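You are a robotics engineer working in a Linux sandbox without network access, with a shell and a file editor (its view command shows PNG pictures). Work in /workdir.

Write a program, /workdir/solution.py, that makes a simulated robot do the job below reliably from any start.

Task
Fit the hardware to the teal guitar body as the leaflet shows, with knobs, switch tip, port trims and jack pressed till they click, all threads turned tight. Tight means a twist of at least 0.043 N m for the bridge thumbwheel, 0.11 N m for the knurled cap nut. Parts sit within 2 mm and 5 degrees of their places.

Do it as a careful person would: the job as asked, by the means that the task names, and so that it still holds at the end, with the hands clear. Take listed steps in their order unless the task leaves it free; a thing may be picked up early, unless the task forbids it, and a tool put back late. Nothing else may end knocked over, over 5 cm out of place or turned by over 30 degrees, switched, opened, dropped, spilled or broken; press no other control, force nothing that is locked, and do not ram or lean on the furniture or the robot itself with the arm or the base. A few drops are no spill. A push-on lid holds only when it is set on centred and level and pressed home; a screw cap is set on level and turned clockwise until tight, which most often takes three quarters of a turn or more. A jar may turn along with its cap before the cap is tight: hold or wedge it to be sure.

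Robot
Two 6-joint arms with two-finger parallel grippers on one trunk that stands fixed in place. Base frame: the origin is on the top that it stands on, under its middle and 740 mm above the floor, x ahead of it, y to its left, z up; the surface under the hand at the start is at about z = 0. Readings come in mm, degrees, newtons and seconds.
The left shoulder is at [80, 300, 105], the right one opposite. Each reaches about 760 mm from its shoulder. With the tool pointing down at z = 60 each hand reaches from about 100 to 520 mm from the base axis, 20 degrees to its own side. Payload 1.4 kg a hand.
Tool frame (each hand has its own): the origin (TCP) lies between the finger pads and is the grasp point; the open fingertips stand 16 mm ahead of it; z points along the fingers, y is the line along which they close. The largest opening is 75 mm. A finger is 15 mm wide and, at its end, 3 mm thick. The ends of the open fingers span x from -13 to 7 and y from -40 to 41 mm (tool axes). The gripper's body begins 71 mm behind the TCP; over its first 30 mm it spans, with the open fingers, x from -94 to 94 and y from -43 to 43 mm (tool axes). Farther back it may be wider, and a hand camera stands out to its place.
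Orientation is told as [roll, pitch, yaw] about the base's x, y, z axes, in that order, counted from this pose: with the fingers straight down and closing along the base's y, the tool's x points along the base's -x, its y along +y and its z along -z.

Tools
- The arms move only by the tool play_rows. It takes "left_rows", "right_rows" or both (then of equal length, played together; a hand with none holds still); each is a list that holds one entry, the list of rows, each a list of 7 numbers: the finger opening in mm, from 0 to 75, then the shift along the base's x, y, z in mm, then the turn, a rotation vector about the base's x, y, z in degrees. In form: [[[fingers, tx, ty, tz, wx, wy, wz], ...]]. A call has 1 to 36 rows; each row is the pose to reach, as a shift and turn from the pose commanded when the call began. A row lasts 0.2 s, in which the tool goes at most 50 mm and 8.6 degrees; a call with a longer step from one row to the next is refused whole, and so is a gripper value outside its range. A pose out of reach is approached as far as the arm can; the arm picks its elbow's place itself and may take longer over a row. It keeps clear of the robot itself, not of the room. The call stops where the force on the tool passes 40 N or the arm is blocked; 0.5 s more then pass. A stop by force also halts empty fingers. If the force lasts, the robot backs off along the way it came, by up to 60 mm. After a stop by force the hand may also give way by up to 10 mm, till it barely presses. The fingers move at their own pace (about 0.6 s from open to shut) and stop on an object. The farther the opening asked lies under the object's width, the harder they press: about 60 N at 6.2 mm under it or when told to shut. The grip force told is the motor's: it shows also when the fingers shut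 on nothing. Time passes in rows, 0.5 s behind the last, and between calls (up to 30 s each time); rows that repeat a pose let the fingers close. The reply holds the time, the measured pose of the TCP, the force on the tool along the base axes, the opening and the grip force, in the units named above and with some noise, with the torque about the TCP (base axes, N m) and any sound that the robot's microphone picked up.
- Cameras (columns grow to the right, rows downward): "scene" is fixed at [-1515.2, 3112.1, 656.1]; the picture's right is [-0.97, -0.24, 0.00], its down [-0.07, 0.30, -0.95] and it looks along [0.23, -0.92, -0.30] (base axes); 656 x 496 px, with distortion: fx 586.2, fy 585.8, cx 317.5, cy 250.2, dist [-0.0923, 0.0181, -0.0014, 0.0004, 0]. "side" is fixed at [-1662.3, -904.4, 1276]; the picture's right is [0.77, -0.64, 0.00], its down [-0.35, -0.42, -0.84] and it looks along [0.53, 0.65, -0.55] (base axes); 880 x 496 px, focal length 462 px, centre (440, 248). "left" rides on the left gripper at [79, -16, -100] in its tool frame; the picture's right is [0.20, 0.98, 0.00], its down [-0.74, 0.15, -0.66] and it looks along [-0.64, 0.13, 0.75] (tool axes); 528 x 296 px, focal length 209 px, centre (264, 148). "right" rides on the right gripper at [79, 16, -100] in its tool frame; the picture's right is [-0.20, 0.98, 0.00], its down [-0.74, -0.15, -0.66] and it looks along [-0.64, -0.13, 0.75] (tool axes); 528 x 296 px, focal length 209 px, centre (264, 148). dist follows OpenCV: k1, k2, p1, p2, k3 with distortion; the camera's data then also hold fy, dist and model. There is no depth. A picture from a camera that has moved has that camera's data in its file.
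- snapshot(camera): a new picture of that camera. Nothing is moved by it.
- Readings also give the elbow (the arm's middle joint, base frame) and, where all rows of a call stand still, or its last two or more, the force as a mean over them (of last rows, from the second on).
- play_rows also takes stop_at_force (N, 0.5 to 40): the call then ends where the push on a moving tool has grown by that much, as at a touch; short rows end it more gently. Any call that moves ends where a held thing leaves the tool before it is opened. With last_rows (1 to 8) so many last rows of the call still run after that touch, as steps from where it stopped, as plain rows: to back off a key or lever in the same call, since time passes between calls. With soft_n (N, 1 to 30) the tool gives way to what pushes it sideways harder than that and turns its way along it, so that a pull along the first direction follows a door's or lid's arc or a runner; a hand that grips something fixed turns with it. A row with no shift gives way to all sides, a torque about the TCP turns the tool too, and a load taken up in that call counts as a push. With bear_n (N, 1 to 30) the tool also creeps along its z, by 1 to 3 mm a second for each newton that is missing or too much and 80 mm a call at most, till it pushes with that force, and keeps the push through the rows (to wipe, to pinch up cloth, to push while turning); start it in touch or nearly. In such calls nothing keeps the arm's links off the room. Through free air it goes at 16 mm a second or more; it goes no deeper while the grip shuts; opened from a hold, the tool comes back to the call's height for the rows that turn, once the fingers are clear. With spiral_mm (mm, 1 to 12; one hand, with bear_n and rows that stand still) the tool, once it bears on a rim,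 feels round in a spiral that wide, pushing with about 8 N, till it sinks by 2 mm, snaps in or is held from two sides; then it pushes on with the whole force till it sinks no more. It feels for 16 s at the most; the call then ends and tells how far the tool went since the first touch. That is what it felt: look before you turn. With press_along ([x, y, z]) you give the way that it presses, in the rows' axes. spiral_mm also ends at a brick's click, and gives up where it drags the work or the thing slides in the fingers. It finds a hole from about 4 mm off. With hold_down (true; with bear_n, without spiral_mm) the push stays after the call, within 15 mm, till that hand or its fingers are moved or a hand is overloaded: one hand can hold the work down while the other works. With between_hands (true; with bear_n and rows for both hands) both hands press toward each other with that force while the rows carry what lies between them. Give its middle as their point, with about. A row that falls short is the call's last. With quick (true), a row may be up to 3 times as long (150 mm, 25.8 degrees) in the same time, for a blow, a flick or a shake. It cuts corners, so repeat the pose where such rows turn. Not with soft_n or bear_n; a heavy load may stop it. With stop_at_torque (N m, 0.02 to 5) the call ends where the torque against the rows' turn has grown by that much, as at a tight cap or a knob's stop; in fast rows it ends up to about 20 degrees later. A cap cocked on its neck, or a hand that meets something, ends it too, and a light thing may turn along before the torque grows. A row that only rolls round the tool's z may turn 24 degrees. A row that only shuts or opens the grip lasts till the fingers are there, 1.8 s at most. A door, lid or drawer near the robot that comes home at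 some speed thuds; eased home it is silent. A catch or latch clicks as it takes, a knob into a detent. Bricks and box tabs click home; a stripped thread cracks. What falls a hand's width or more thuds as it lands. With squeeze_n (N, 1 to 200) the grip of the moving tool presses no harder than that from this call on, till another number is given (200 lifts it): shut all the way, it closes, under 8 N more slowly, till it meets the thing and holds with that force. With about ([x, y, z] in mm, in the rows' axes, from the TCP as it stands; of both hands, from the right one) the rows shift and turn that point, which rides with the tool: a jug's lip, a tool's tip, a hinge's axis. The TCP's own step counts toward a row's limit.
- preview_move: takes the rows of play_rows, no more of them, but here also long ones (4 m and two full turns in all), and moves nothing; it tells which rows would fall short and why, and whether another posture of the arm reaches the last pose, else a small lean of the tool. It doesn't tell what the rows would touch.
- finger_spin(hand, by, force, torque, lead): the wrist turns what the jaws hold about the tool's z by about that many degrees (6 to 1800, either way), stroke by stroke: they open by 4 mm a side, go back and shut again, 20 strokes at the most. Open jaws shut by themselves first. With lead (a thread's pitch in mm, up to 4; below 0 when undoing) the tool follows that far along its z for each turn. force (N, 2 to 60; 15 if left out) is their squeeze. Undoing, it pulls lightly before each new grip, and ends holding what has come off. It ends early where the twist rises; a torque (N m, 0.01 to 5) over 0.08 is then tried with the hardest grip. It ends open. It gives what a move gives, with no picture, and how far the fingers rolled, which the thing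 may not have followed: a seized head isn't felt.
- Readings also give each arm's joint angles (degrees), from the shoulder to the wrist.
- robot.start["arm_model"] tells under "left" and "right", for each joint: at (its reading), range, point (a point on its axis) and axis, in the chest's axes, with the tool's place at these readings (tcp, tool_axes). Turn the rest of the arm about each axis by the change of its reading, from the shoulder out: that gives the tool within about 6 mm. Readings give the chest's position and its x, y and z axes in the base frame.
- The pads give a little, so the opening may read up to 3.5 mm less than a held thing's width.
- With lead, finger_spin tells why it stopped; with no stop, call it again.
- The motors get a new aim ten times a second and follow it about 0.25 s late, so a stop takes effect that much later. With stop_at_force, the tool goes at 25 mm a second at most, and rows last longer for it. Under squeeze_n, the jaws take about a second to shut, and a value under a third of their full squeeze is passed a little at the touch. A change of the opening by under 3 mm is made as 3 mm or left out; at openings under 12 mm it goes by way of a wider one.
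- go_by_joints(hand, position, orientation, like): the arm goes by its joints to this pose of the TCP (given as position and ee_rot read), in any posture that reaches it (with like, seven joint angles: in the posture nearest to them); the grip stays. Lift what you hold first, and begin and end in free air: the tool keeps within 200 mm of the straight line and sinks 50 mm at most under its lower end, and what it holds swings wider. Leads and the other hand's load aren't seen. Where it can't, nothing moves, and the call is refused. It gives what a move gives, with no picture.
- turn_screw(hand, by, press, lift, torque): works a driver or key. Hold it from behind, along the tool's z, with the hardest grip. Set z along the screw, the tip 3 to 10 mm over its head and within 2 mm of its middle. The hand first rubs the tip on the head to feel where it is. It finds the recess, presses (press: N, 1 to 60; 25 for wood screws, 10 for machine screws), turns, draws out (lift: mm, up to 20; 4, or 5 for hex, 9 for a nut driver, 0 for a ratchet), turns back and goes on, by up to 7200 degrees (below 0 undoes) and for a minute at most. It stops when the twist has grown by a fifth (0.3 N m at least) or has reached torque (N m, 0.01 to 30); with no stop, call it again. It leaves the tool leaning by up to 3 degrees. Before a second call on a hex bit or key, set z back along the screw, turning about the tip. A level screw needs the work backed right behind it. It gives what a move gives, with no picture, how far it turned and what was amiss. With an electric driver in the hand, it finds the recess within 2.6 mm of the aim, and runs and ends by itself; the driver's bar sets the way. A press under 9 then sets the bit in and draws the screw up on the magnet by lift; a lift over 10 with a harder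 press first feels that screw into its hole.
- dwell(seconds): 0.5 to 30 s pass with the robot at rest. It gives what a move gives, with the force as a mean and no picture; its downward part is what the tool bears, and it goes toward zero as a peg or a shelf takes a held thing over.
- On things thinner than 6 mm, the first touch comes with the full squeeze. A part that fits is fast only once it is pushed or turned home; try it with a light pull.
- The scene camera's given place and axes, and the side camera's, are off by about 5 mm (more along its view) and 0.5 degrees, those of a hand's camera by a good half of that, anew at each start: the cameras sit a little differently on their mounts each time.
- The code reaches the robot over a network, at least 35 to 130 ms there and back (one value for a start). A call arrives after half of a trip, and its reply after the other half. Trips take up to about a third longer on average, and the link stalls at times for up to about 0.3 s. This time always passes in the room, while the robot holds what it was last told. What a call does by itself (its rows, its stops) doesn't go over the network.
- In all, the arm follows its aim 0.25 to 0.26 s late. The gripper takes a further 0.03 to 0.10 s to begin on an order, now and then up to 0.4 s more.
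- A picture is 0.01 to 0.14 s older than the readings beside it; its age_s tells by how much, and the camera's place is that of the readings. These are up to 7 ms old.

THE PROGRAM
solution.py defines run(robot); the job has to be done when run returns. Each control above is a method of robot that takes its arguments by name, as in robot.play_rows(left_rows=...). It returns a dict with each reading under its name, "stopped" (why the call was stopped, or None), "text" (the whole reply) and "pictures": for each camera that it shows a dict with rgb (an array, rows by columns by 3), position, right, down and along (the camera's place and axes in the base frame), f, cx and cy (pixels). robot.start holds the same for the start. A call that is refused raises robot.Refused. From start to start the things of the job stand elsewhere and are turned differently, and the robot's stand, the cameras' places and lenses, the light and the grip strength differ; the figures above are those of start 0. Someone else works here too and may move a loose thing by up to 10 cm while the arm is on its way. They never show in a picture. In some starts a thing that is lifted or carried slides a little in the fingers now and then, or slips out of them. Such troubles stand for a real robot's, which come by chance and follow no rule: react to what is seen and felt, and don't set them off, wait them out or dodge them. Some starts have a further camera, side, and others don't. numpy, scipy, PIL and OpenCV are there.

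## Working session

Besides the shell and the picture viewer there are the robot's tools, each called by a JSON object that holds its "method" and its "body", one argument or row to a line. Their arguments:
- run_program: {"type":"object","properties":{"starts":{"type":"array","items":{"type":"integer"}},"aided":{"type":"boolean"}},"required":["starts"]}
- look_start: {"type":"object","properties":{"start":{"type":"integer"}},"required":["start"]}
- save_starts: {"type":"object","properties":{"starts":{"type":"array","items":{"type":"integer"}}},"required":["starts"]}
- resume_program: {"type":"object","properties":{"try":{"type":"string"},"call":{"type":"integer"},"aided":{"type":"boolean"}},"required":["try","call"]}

Start 0 reads:
time: 0.0
left_position: [396.7, 298.1, 131.7]
left_ee_rot: [-0.1, 0.3, 0.2]
left_ft_force: [-1.0, 0.5, -0.9]
left_moment: [0.0, 0.01, 0.0]
left_finger_gap: 74.9
left_grasp_force: 0.1
left_joint angles: [0.2, 24.9, 0.0, 72.6, 82.7, 89.9, 0.4]
left_elbow: [190.9, 299.0, 343.9]
right_position: [398.8, -297.6, 130.7]
right_ee_rot: [0.2, -0.2, -0.2]
right_ft_force: [0.0, -0.2, 0.4]
right_moment: [-0.01, -0.04, 0.0]
right_finger_gap: 74.9
right_grasp_force: 0.2
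right_joint angles: [0.2, 24.9, 0.0, 72.7, 82.2, 89.8, 0.4]
right_elbow: [190.9, -298.9, 344.1]
chest position: [0.1, 0.0, 105.0]
chest axes: [[1.0, 0.0, 0.0], [0.0, 1.0, 0.0], [0.0, 0.0, 1.0]]
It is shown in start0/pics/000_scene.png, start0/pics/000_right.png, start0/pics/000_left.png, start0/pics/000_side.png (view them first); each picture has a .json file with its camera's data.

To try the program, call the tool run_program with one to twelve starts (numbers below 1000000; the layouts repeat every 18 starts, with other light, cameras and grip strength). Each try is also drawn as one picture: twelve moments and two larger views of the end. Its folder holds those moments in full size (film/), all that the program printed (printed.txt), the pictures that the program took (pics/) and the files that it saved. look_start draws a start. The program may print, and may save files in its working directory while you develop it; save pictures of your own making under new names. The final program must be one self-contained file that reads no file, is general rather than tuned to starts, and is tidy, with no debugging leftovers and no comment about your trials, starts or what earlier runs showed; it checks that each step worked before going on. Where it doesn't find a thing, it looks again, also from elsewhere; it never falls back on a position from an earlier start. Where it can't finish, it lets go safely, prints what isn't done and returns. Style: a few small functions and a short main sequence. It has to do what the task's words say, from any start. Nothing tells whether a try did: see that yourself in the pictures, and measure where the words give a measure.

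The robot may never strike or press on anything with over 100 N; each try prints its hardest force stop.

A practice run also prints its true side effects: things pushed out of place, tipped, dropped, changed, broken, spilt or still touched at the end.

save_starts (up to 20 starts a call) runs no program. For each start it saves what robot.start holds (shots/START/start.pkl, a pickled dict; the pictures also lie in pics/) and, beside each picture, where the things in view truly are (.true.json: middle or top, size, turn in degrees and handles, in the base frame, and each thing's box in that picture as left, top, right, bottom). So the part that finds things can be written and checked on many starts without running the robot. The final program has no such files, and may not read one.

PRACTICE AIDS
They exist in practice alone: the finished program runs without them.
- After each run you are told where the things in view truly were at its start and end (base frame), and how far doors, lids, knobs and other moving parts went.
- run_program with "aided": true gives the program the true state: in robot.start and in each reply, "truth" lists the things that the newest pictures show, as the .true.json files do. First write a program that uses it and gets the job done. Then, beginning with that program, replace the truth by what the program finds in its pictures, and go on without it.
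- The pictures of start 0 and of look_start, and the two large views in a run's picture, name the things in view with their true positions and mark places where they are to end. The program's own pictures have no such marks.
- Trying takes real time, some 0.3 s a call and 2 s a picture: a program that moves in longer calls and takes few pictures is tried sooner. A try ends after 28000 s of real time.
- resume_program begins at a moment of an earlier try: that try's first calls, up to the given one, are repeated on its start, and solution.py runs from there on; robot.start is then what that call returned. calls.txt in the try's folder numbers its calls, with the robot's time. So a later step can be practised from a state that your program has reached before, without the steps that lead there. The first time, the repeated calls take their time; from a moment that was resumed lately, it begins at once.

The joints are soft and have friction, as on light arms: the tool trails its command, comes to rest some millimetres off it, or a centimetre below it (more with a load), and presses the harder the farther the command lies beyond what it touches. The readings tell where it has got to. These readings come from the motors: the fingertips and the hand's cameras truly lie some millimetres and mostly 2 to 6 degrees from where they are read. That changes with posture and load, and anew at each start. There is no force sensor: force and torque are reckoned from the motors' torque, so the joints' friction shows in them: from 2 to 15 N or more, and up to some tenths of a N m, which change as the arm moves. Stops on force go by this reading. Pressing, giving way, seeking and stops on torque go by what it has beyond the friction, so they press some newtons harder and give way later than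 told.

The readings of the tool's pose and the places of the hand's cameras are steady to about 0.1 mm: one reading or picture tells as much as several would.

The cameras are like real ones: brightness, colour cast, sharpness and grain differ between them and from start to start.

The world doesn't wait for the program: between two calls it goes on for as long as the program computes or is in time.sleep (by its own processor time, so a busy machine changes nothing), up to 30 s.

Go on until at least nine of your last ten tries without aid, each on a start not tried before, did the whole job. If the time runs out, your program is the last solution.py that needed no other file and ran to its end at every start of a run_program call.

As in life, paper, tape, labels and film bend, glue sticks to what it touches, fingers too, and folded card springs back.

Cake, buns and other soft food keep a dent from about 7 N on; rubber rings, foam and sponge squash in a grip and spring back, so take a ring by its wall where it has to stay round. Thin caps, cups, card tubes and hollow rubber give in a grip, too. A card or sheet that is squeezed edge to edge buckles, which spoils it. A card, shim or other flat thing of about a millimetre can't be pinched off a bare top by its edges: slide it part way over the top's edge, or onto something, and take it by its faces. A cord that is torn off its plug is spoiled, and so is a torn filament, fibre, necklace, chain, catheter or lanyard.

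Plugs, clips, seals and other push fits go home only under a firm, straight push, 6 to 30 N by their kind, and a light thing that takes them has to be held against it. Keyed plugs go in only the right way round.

```bash
cd /workdir; ls -laR . | head -60; nproc; free -g; python3 -c "import cv2, numpy, scipy; print(cv2.__version__, numpy.__version__, scipy.__version__)"; python3 --version; pip list 2>/dev/null
```

```text
.:
total 16
drwxr-xr-x  4 agent agent 4096 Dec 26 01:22 .
drwxr-xr-x 22 root  root  4096 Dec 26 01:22 ..
drwxr-xr-x  2 agent agent 4096 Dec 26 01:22 pics
drwxr-xr-x  3 agent agent 4096 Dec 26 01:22 start0

./pics:
total 8
drwxr-xr-x 2 agent agent 4096 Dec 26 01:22 .
drwxr-xr-x 4 agent agent 4096 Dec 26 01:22 ..

./start0:
total 12
drwxr-xr-x 3 agent agent 4096 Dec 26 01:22 .
drwxr-xr-x 4 agent agent 4096 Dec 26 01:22 ..
drwxr-xr-x 2 agent agent 4096 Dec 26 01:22 pics

./start0/pics:
total 1592
drwxr-xr-x 2 agent agent   4096 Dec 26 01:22 .
drwxr-xr-x 3 agent agent   4096 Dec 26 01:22 ..
-rw-r--r-- 1 agent agent    196 Jan  1  1970 000_left.json
-rw-r--r-- 1 agent agent 212055 Jan  1  1970 000_left.png
-rw-r--r-- 1 agent agent    195 Jan  1  1970 000_right.json
-rw-r--r-- 1 agent agent 218706 Jan  1  1970 000_right.png
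-rw-r--r-- 1 agent agent    276 Jan  1  1970 000_scene.json
-rw-r--r-- 1 agent agent 465284 Jan  1  1970 000_scene.png
-rw-r--r-- 1 agent agent    198 Jan  1  1970 000_side.json
-rw-r--r-- 1 agent agent 702019 Jan  1  1970 000_side.png
2
               total        used        free      shared  buff/cache   available
Mem:               3           0           3           0           0           3
Swap:              0           0           0
4.12.0 2.3.5 1.16.1
Python 3.13.15
```

View /workdir/start0/pics/000_scene.png

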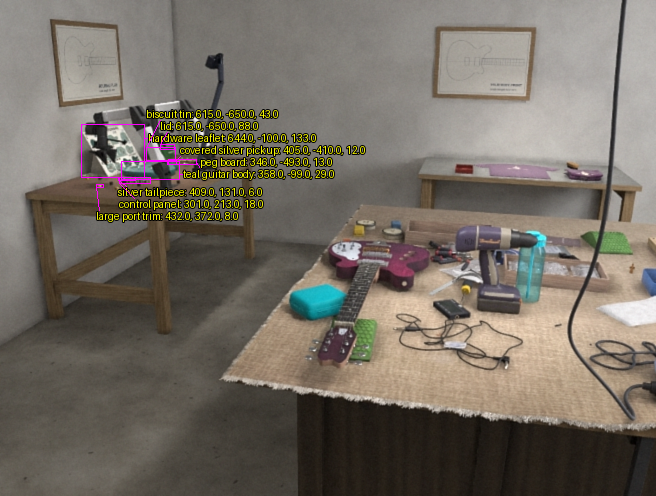

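View /workdir/start0/pics/000_right.png

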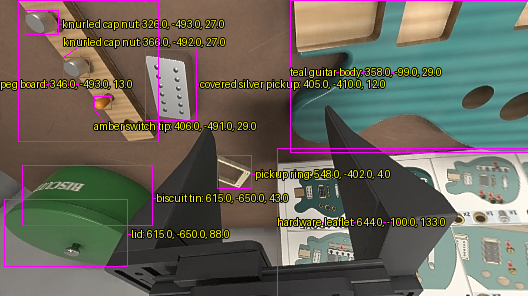

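View /workdir/start0/pics/000_left.png

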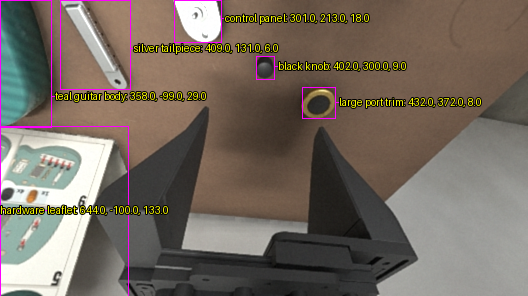

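View /workdir/start0/pics/000_side.png

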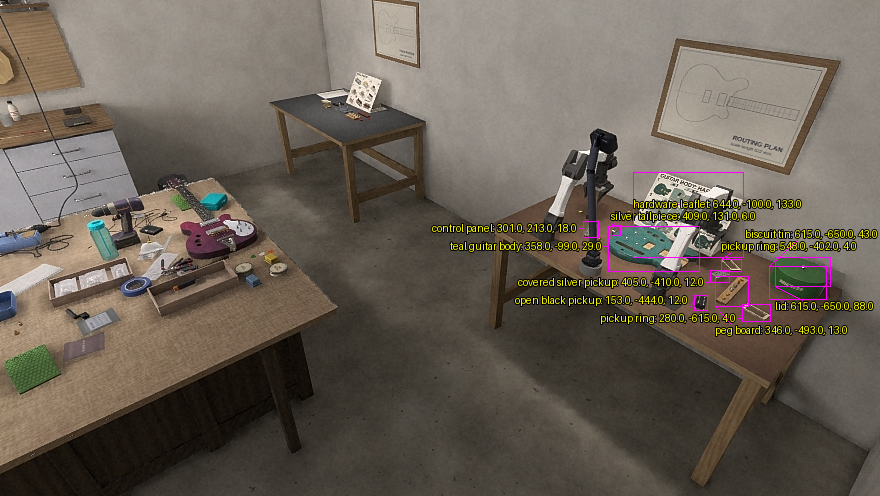

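{"method": "save_starts", "body": {
  "starts": [0,1,2,3,4,5,6,7,8,9,10,11,12,13,14,15,16,17]
}}

```text
shots/0: start.pkl, pics/000_scene.true.json, pics/000_right.true.json, pics/000_left.true.json, pics/000_side.true.json
shots/1: start.pkl, pics/000_scene.true.json, pics/000_right.true.json, pics/000_left.true.json, pics/000_side.true.json
shots/2: start.pkl, pics/000_scene.true.json, pics/000_right.true.json, pics/000_left.true.json, pics/000_side.true.json
shots/3: start.pkl, pics/000_scene.true.json, pics/000_right.true.json, pics/000_left.true.json, pics/000_side.true.json
shots/4: start.pkl, pics/000_scene.true.json, pics/000_right.true.json, pics/000_left.true.json, pics/000_side.true.json
shots/5: start.pkl, pics/000_scene.true.json, pics/000_right.true.json, pics/000_left.true.json, pics/000_side.true.json
shots/6: start.pkl, pics/000_scene.true.json, pics/000_right.true.json, pics/000_left.true.json, pics/000_side.true.json
shots/7: start.pkl, pics/000_scene.true.json, pics/000_right.true.json, pics/000_left.true.json, pics/000_side.true.json
shots/8: start.pkl, pics/000_scene.true.json, pics/000_right.true.json, pics/000_left.true.json, pics/000_side.true.json
shots/9: start.pkl, pics/000_scene.true.json, pics/000_right.true.json, pics/000_left.true.json, pics/000_side.true.json
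shots/10: start.pkl, pics/000_scene.true.json, pics/000_right.true.json, pics/000_left.true.json, pics/000_side.true.json
shots/11: start.pkl, pics/000_scene.true.json, pics/000_right.true.json, pics/000_left.true.json, pics/000_side.true.json
shots/12: start.pkl, pics/000_scene.true.json, pics/000_right.true.json, pics/000_left.true.json, pics/000_side.true.json
shots/13: start.pkl, pics/000_scene.true.json, pics/000_right.true.json, pics/000_left.true.json, pics/000_side.true.json
shots/14: start.pkl, pics/000_scene.true.json, pics/000_right.true.json, pics/000_left.true.json, pics/000_side.true.json
shots/15: start.pkl, pics/000_scene.true.json, pics/000_right.true.json, pics/000_left.true.json, pics/000_side.true.json
shots/16: start.pkl, pics/000_scene.true.json, pics/000_right.true.json, pics/000_left.true.json, pics/000_side.true.json
shots/17: start.pkl, pics/000_scene.true.json, pics/000_right.true.json, pics/000_left.true.json, pics/000_side.true.json
```

```bash
cd /workdir; cat start0/pics/*.json; ls -R shots | head -40
```

```text
{"position": [317.5, 281.6, 232.6], "right": [-0.2057, 0.9786, -0.0017], "down": [0.7414, 0.1569, 0.6524], "along": [0.6388, 0.1329, -0.7578], "f": 208.7, "cx": 264.0, "cy": 148.0, "age_s": 0.023}{"position": [319.6, -281.2, 231.3], "right": [0.2057, 0.9786, 0.003], "down": [0.7365, -0.1569, 0.6581], "along": [0.6444, -0.1332, -0.753], "f": 208.7, "cx": 264.0, "cy": 148.0, "age_s": 0.025}{"position": [-1515.2, 3112.1, 656.1], "right": [-0.9701, -0.2429, 0.0], "down": [-0.074, 0.2956, -0.9525], "along": [0.2313, -0.9239, -0.3047], "f": 586.2, "cx": 317.5, "cy": 250.2, "fy": 585.8, "dist": [-0.0923, 0.0181, -0.0014, 0.0004, 0], "model": "radial", "age_s": 0.04}{"position": [-1662.3, -904.4, 1276.0], "right": [0.7717, -0.636, 0.0],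 "down": [-0.3473, -0.4214, -0.8377], "along": [0.5328, 0.6464, -0.5461], "f": 462.5, "cx": 440.0, "cy": 248.0, "age_s": 0.041}shots:
0
1
10
11
12
13
14
15
16
17
2
3
4
5
6
7
8
9

shots/0:
pics
start.pkl

shots/0/pics:
000_left.json
000_left.png
000_left.true.json
000_right.json
000_right.png
000_right.true.json
000_scene.json
000_scene.png
000_scene.true.json
000_side.json
000_side.png
000_side.true.json

shots/1:
pics
```

```bash
cd /workdir; for c in left right side scene; do echo == $c; cat shots/0/pics/000_$c.true.json; echo; done; python3 -c "
import pickle
d=pickle.load(open('shots/0/start.pkl','rb'))
for k,v in d.items():
    if k=='pictures':
        for c,p in v.items(): print(c,{kk:(vv.shape if hasattr(vv,'shape') and kk=='rgb' else vv) for kk,vv in p.items()})
    else: print(k,repr(v))
"
```

```text
== left
{"time_s": 0.0, "things": [{"name": "open black pickup", "centre": [153.0, -444.0, 12.0], "size": [38.0, 70.0, 23.0], "yaw": 109.0, "tilt": 0, "foot_top_z": [0.0, 23.0]}, {"name": "covered silver pickup", "centre": [405.0, -410.0, 12.0], "size": [38.0, 70.0, 23.0], "yaw": 73.0, "tilt": 0, "foot_top_z": [0.0, 23.0]}, {"name": "pickup ring", "centre": [280.0, -615.0, 4.0], "size": [46.0, 91.0, 8.0], "yaw": 174.0, "tilt": 0, "foot_top_z": [0.0, 8.0]}, {"name": "pickup ring", "centre": [548.0, -402.0, 4.0], "size": [46.0, 91.0, 8.0], "yaw": -38.0, "tilt": 0, "foot_top_z": [0.0, 8.0]}, {"name": "silver tailpiece", "centre": [409.0, 131.0, 6.0], "size": [18.0, 102.0, 12.0], "yaw": -75.0, "tilt": 0, "foot_top_z": [0.0, 12.0], "box": [60, 0, 130, 89]}, {"name": "control panel", "centre": [301.0, 213.0, 18.0], "size": [176.0, 35.0, 37.0], "yaw": 19.0, "tilt": 0, "foot_top_z": [0.0, 37.0], "box": [174, 0, 221, 42]}, {"name": "black knob", "centre": [402.0, 300.0,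 9.0], "size": [19.0, 19.0, 18.0], "yaw": -96.0, "tilt": 0, "foot_top_z": [0.0, 18.0], "box": [256, 56, 274, 79]}, {"name": "knurled cap nut", "centre": [326.0, -493.0, 27.0], "size": [16.0, 16.0, 14.0], "yaw": -88.0, "tilt": 0, "foot_top_z": [20.0, 34.0]}, {"name": "knurled cap nut", "centre": [366.0, -492.0, 27.0], "size": [16.0, 16.0, 14.0], "yaw": -88.0, "tilt": 0, "foot_top_z": [20.0, 34.0]}, {"name": "amber switch tip", "centre": [406.0, -491.0, 29.0], "size": [10.0, 10.0, 17.0], "yaw": -88.0, "tilt": 0, "foot_top_z": [20.0, 37.0]}, {"name": "large port trim", "centre": [432.0, 372.0, 8.0], "size": [39.0, 39.0, 15.0], "yaw": 90.0, "tilt": 0, "foot_top_z": [0.0, 15.0], "box": [302, 87, 335, 118]}, {"name": "peg board", "centre": [346.0, -493.0, 13.0], "size": [40.0, 250.0, 25.0], "yaw": -88.0, "tilt": 0, "foot_top_z": [0.0, 25.0]}, {"name": "teal guitar body", "centre": [358.0, -99.0, 29.0], "size": [367.0, 334.0, 58.0], "yaw": -90.0, "tilt": 0, "foot_top_z": [0.0, 58.0], "box": [0, 0, 51, 127]}, {"name": "hardware leaflet", "centre": [644.0, -100.0, 133.0], "size": [420.0, 193.0, 265.0], "yaw": -90.0, "tilt": 0, "foot_top_z": [0.0, 265.0], "box": [0, 126, 128, 296]}, {"name": "lid", "centre": [615.0, -650.0, 88.0], "size": [202.0, 202.0, 34.0], "yaw": -90.0, "tilt": 0, "foot_top_z": [71.0, 105.0], "handles": [[615.0, -650.0, 100.0]]}, {"name": "biscuit tin", "centre": [615.0, -650.0, 43.0], "size": [196.0, 196.0, 85.0], "yaw": -90.0, "tilt": 0, "foot_top_z": [0.0, 85.0]}]}
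== right
{"time_s": 0.0, "things": [{"name": "open black pickup", "centre": [153.0, -444.0, 12.0], "size": [38.0, 70.0, 23.0], "yaw": 109.0, "tilt": 0, "foot_top_z": [0.0, 23.0]}, {"name": "covered silver pickup", "centre": [405.0, -410.0, 12.0], "size": [38.0, 70.0, 23.0], "yaw": 73.0, "tilt": 0, "foot_top_z": [0.0, 23.0], "box": [145, 49, 196, 120]}, {"name": "pickup ring", "centre": [280.0, -615.0, 4.0], "size": [46.0, 91.0, 8.0], "yaw": 174.0, "tilt": 0, "foot_top_z": [0.0, 8.0]}, {"name": "pickup ring", "centre": [548.0, -402.0, 4.0], "size": [46.0, 91.0, 8.0], "yaw": -38.0, "tilt": 0, "foot_top_z": [0.0, 8.0], "box": [217, 155, 251, 188]}, {"name": "silver tailpiece", "centre": [409.0, 131.0, 6.0], "size": [18.0, 102.0, 12.0], "yaw": -75.0, "tilt": 0, "foot_top_z": [0.0, 12.0]}, {"name": "control panel", "centre": [301.0, 213.0, 18.0], "size": [176.0, 35.0, 37.0], "yaw": 19.0, "tilt": 0, "foot_top_z": [0.0, 37.0]}, {"name": "black knob", "centre": [402.0, 300.0, 9.0], "size": [19.0, 19.0, 18.0], "yaw": -96.0, "tilt": 0, "foot_top_z": [0.0, 18.0]}, {"name": "knurled cap nut", "centre": [326.0, -493.0, 27.0], "size": [16.0, 16.0, 14.0], "yaw": -88.0, "tilt": 0, "foot_top_z": [20.0, 34.0], "box": [25, 10, 58, 34]}, {"name": "knurled cap nut", "centre": [366.0, -492.0, 27.0], "size": [16.0, 16.0, 14.0], "yaw": -88.0, "tilt": 0, "foot_top_z": [20.0, 34.0], "box": [63, 57, 89, 77]}, {"name": "amber switch tip", "centre": [406.0, -491.0, 29.0], "size": [10.0, 10.0, 17.0], "yaw": -88.0, "tilt": 0, "foot_top_z": [20.0, 37.0], "box": [94, 96, 111, 109]}, {"name": "large port trim", "centre": [432.0, 372.0, 8.0], "size": [39.0, 39.0, 15.0], "yaw": 90.0, "tilt": 0, "foot_top_z": [0.0, 15.0]}, {"name": "peg board", "centre": [346.0, -493.0, 13.0], "size": [40.0, 250.0, 25.0], "yaw":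 -88.0, "tilt": 0, "foot_top_z": [0.0, 25.0], "box": [18, 0, 158, 141]}, {"name": "teal guitar body", "centre": [358.0, -99.0, 29.0], "size": [367.0, 334.0, 58.0], "yaw": -90.0, "tilt": 0, "foot_top_z": [0.0, 58.0], "box": [290, 0, 528, 152]}, {"name": "hardware leaflet", "centre": [644.0, -100.0, 133.0], "size": [420.0, 193.0, 265.0], "yaw": -90.0, "tilt": 0, "foot_top_z": [0.0, 265.0], "box": [277, 148, 528, 296]}, {"name": "lid", "centre": [615.0, -650.0, 88.0], "size": [202.0, 202.0, 34.0], "yaw": -90.0, "tilt": 0, "foot_top_z": [71.0, 105.0], "handles": [[615.0, -650.0, 100.0]], "box": [4, 199, 127, 266]}, {"name": "biscuit tin", "centre": [615.0, -650.0, 43.0], "size": [196.0, 196.0, 85.0], "yaw": -90.0, "tilt": 0, "foot_top_z": [0.0, 85.0], "box": [22, 165, 152, 225]}]}
== side
{"time_s": 0.0, "things": [{"name": "open black pickup", "centre": [153.0, -444.0, 12.0], "size": [38.0, 70.0, 23.0], "yaw": 109.0, "tilt": 0, "foot_top_z": [0.0, 23.0], "box": [694, 295, 707, 310]}, {"name": "covered silver pickup", "centre": [405.0, -410.0, 12.0], "size": [38.0, 70.0, 23.0], "yaw": 73.0, "tilt": 0, "foot_top_z": [0.0, 23.0], "box": [710, 270, 729, 282]}, {"name": "pickup ring", "centre": [280.0, -615.0, 4.0], "size": [46.0, 91.0, 8.0], "yaw": 174.0, "tilt": 0, "foot_top_z": [0.0, 8.0], "box": [742, 304, 770, 321]}, {"name": "pickup ring", "centre": [548.0, -402.0, 4.0], "size": [46.0, 91.0, 8.0], "yaw": -38.0, "tilt": 0, "foot_top_z": [0.0, 8.0], "box": [721, 259, 741, 271]}, {"name": "silver tailpiece", "centre": [409.0, 131.0, 6.0], "size": [18.0, 102.0, 12.0], "yaw": -75.0, "tilt": 0, "foot_top_z": [0.0, 12.0], "box": [611, 225, 620, 235]}, {"name": "control panel", "centre": [301.0, 213.0, 18.0], "size": [176.0, 35.0, 37.0], "yaw": 19.0, "tilt": 0, "foot_top_z": [0.0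, 37.0], "box": [583, 221, 598, 237]}, {"name": "black knob", "centre": [402.0, 300.0, 9.0], "size": [19.0, 19.0, 18.0], "yaw": -96.0, "tilt": 0, "foot_top_z": [0.0, 18.0]}, {"name": "knurled cap nut", "centre": [326.0, -493.0, 27.0], "size": [16.0, 16.0, 14.0], "yaw": -88.0, "tilt": 0, "foot_top_z": [20.0, 34.0]}, {"name": "knurled cap nut", "centre": [366.0, -492.0, 27.0], "size": [16.0, 16.0, 14.0], "yaw": -88.0, "tilt": 0, "foot_top_z": [20.0, 34.0]}, {"name": "amber switch tip", "centre": [406.0, -491.0, 29.0], "size": [10.0, 10.0, 17.0], "yaw": -88.0, "tilt": 0, "foot_top_z": [20.0, 37.0]}, {"name": "large port trim", "centre": [432.0, 372.0, 8.0], "size": [39.0, 39.0, 15.0], "yaw": 90.0, "tilt": 0, "foot_top_z": [0.0, 15.0]}, {"name": "peg board", "centre": [346.0, -493.0, 13.0], "size": [40.0, 250.0, 25.0], "yaw": -88.0, "tilt": 0, "foot_top_z": [0.0, 25.0], "box": [715, 276, 748, 306]}, {"name": "teal guitar body", "centre": [358.0, -99.0, 29.0], "size": [367.0, 334.0, 58.0], "yaw": -90.0, "tilt": 0, "foot_top_z": [0.0, 58.0], "box": [608, 226, 699, 271]}, {"name": "hardware leaflet", "centre": [644.0, -100.0, 133.0], "size": [420.0, 193.0, 265.0], "yaw": -90.0, "tilt": 0, "foot_top_z": [0.0, 265.0], "box": [633, 172, 743, 257]}, {"name": "lid", "centre": [615.0, -650.0, 88.0], "size": [202.0, 202.0, 34.0], "yaw": -90.0, "tilt": 0, "foot_top_z": [71.0, 105.0], "handles": [[615.0, -650.0, 100.0]], "box": [775, 257, 830, 286]}, {"name": "biscuit tin", "centre": [615.0, -650.0, 43.0], "size": [196.0, 196.0, 85.0], "yaw": -90.0, "tilt": 0, "foot_top_z": [0.0, 85.0], "box": [769, 266, 826, 299]}]}
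== scene
{"time_s": 0.0, "things": [{"name": "open black pickup", "centre": [153.0, -444.0, 12.0], "size": [38.0, 70.0, 23.0], "yaw": 109.0, "tilt": 0, "foot_top_z": [0.0, 23.0]}, {"name": "covered silver pickup", "centre": [405.0, -410.0, 12.0], "size": [38.0, 70.0, 23.0], "yaw": 73.0, "tilt": 0, "foot_top_z": [0.0, 23.0], "box": [167, 160, 176, 164]}, {"name": "pickup ring", "centre": [280.0, -615.0, 4.0], "size": [46.0, 91.0, 8.0], "yaw": 174.0, "tilt": 0, "foot_top_z": [0.0, 8.0]}, {"name": "pickup ring", "centre": [548.0, -402.0, 4.0], "size": [46.0, 91.0, 8.0], "yaw": -38.0, "tilt": 0, "foot_top_z": [0.0, 8.0]}, {"name": "silver tailpiece", "centre": [409.0, 131.0, 6.0], "size": [18.0, 102.0, 12.0], "yaw": -75.0, "tilt": 0, "foot_top_z": [0.0, 12.0], "box": [118, 177, 135, 180]}, {"name": "control panel", "centre": [301.0, 213.0, 18.0], "size": [176.0, 35.0, 37.0], "yaw": 19.0, "tilt": 0, "foot_top_z": [0.0, 37.0], "box": [119, 177, 150, 183]}, {"name": "black knob", "centre": [402.0, 300.0, 9.0], "size": [19.0, 19.0, 18.0], "yaw": -96.0, "tilt": 0, "foot_top_z": [0.0, 18.0]}, {"name": "knurled cap nut", "centre": [326.0, -493.0, 27.0], "size": [16.0, 16.0, 14.0], "yaw": -88.0, "tilt": 0, "foot_top_z": [20.0, 34.0]}, {"name": "knurled cap nut", "centre": [366.0, -492.0, 27.0], "size": [16.0, 16.0, 14.0], "yaw": -88.0, "tilt": 0, "foot_top_z": [20.0, 34.0]}, {"name": "amber switch tip", "centre": [406.0, -491.0, 29.0], "size": [10.0, 10.0, 17.0], "yaw": -88.0, "tilt": 0, "foot_top_z": [20.0, 37.0]}, {"name": "large port trim", "centre": [432.0, 372.0, 8.0], "size": [39.0, 39.0, 15.0], "yaw": 90.0, "tilt": 0, "foot_top_z": [0.0, 15.0], "box": [96, 184, 103, 187]}, {"name": "peg board", "centre": [346.0, -493.0, 13.0], "size": [40.0, 250.0, 25.0], "yaw": -88.0, "tilt":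 0, "foot_top_z": [0.0, 25.0], "box": [168, 159, 196, 164]}, {"name": "teal guitar body", "centre": [358.0, -99.0, 29.0], "size": [367.0, 334.0, 58.0], "yaw": -90.0, "tilt": 0, "foot_top_z": [0.0, 58.0], "box": [121, 161, 179, 179]}, {"name": "hardware leaflet", "centre": [644.0, -100.0, 133.0], "size": [420.0, 193.0, 265.0], "yaw": -90.0, "tilt": 0, "foot_top_z": [0.0, 265.0], "box": [81, 124, 144, 177]}, {"name": "lid", "centre": [615.0, -650.0, 88.0], "size": [202.0, 202.0, 34.0], "yaw": -90.0, "tilt": 0, "foot_top_z": [71.0, 105.0], "handles": [[615.0, -650.0, 100.0]], "box": [160, 144, 174, 149]}, {"name": "biscuit tin", "centre": [615.0, -650.0, 43.0], "size": [196.0, 196.0, 85.0], "yaw": -90.0, "tilt": 0, "foot_top_z": [0.0, 85.0], "box": [146, 147, 175, 160]}]}
stopped None
text 'time: 0.0\nleft_position: [396.7, 298.1, 131.7]\nleft_ee_rot: [-0.1, 0.3, 0.2]\nleft_ft_force: [-1.0, 0.5, -0.9]\nleft_moment: [0.0, 0.01, 0.0]\nleft_finger_gap: 74.9\nleft_grasp_force: 0.1\nleft_joint angles: [0.2, 24.9, 0.0, 72.6, 82.7, 89.9, 0.4]\nleft_elbow: [190.9, 299.0, 343.9]\nright_position: [398.8, -297.6, 130.7]\nright_ee_rot: [0.2, -0.2, -0.2]\nright_ft_force: [0.0, -0.2, 0.4]\nright_moment: [-0.01, -0.04, 0.0]\nright_finger_gap: 74.9\nright_grasp_force: 0.2\nright_joint angles: [0.2, 24.9, 0.0, 72.7, 82.2, 89.8, 0.4]\nright_elbow: [190.9, -298.9, 344.1]\nchest position: [0.1, 0.0, 105.0]\nchest axes: [[1.0, 0.0, 0.0], [0.0, 1.0, 0.0], [0.0, 0.0, 1.0]]'
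time 0.0
left_position [396.7, 298.1, 131.7]
left_ee_rot [-0.1, 0.3, 0.2]
left_ft_force [-1.0, 0.5, -0.9]
left_moment [0.0, 0.01, 0.0]
left_finger_gap 74.9
left_grasp_force 0.1
left_joint angles [0.2, 24.9, 0.0, 72.6, 82.7, 89.9, 0.4]
left_elbow [190.9, 299.0, 343.9]
right_position [398.8, -297.6, 130.7]
right_ee_rot [0.2, -0.2, -0.2]
right_ft_force [0.0, -0.2, 0.4]
right_moment [-0.01, -0.04, 0.0]
right_finger_gap 74.9
right_grasp_force 0.2
right_joint angles [0.2, 24.9, 0.0, 72.7, 82.2, 89.8, 0.4]
right_elbow [190.9, -298.9, 344.1]
chest position [0.1, 0.0, 105.0]
chest axes [[1.0, 0.0, 0.0], [0.0, 1.0, 0.0], [0.0, 0.0, 1.0]]
scene {'position': array([-1515.2,  3112.1,   656.1]), 'right': array([-0.9701, -0.2429,  0.    ]), 'down': array([-0.074 ,  0.2956, -0.9525]), 'along': array([ 0.2313, -0.9239, -0.3047]), 'f': 586.2, 'cx': 317.5, 'cy': 250.2, 'fy': 585.8, 'dist': array([-0.0923,  0.0181, -0.0014,  0.0004,  0.    ]), 'model': 'radial', 'age_s': 0.04, 'rgb': (496, 656, 3)}
right {'position': array([ 319.6, -281.2,  231.3]), 'right': array([0.2057, 0.9786, 0.003 ]), 'down': array([ 0.7365, -0.1569,  0.6581]), 'along': array([ 0.6444, -0.1332, -0.753 ]), 'f': 208.7, 'cx': 264.0, 'cy': 148.0, 'age_s': 0.025, 'rgb': (296, 528, 3)}
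left {'position': array([317.5, 281.6, 232.6]), 'right': array([-0.2057,  0.9786, -0.0017]), 'down': array([0.7414, 0.1569, 0.6524]), 'along': array([ 0.6388,  0.1329, -0.7578]), 'f': 208.7, 'cx': 264.0, 'cy': 148.0, 'age_s': 0.023, 'rgb': (296, 528, 3)}
side {'position': array([-1662.3,  -904.4,  1276. ]), 'right': array([ 0.7717, -0.636 ,  0.    ]), 'down': array([-0.3473, -0.4214, -0.8377]), 'along': array([ 0.5328,  0.6464, -0.5461]), 'f': 462.5, 'cx': 440.0, 'cy': 248.0, 'age_s': 0.041, 'rgb': (496, 880, 3)}
arm_model {'left': {'at': [0.25, 24.91, 0.0, 72.62, 82.73, 89.91, 0.41], 'range': [[-148.0, 173.0], [-88.0, 118.0], [0.0, 0.0], [2.0, 175.0], [-88.0, 88.0], [2.0, 178.0], [-118.0, 118.0]], 'point': [[60.0, 300.0, -40.9], [80.0, 299.9, 0.0], [80.0, 299.9, 0.0], [191.2, 299.4, 239.5], [442.0, 298.3, 266.8], [481.1, 298.2, 192.6], [441.5, 298.3, 157.5]], 'axis': [[0.0, 0.0, -1.0], [0.0044, 1.0, 0.0], [0.0, 0.0, 0.0], [0.0044, 1.0, 0.0], [0.0044, 1.0, 0.0], [1.0, -0.0044, -0.0047], [0.0047, 0.0015, 1.0]], 'slides': [False, False, False, False, False, False, False], 'tcp': [396.8, 298.0, 26.7], 'tool_axes': [[-1.0, -0.0028, 0.0047], [-0.0028, 1.0, -0.0015], [-0.0047, -0.0015, -1.0]]}, 'right': {'at': [0.23, 24.93, 0.0, 72.75, 82.16, 89.79, 0.4], 'range': [[-148.0, 173.0], [-88.0, 118.0], [0.0, 0.0], [2.0, 175.0], [-88.0, 88.0], [2.0, 178.0], [-118.0, 118.0]], 'point': [[60.0, -300.0, -40.9], [80.0, -299.9, 0.0], [80.0, -299.9, 0.0], [191.3, -299.5, 239.4], [442.1, -298.5, 266.2], [481.8, -298.3, 192.3], [442.4, -298.4, 156.9]], 'axis': [[0.0, 0.0, 1.0], [-0.004, 1.0, 0.0], [0.0, 0.0, 0.0], [-0.004, 1.0, 0.0], [-0.004, 1.0, 0.0], [-1.0, -0.004, -0.0029], [0.0029, 0.0037, -1.0]], 'slides': [False, False, False, False, False, False, False], 'tcp': [398.8, -297.7, 25.8],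 'tool_axes': [[-1.0, 0.003, -0.0029], [0.0029, 1.0, 0.0038], [0.0029, 0.0037, -1.0]]}}
```

{"method": "look_start", "body": {
  "start": 1
}}

```text
time: 0.0
left_position: [398.5, 298.1, 131.3]
left_ee_rot: [-0.1, -0.1, 0.1]
left_ft_force: [-0.8, -0.5, -0.3]
left_moment: [-0.06, -0.02, 0.01]
left_finger_gap: 75.0
left_grasp_force: 0.1
left_joint angles: [0.2, 24.9, 0.0, 72.6, 82.4, 89.9, 0.3]
left_elbow: [191.0, 299.1, 344.2]
right_position: [183.8, -528.5, 131.3]
right_ee_rot: [-0.3, 0.3, 0.0]
right_ft_force: [0.1, -0.8, 1.0]
right_moment: [-0.01, 0.03, 0.01]
right_finger_gap: 75.0
right_grasp_force: 0.0
right_joint angles: [-53.5, 2.4, 0.0, 100.8, 76.8, 90.4, -53.5]
right_elbow: [78.9, -325.0, 368.9]
chest position: [-0.0, 0.1, 104.9]
chest axes: [[1.0, 0.0, 0.0], [0.0, 1.0, 0.0], [0.0, 0.0, 1.0]]
pictures: runs/002_start1/pics/000_scene.png, runs/002_start1/pics/000_right.png, runs/002_start1/pics/000_left.png, runs/002_start1/pics/000_side.png
```

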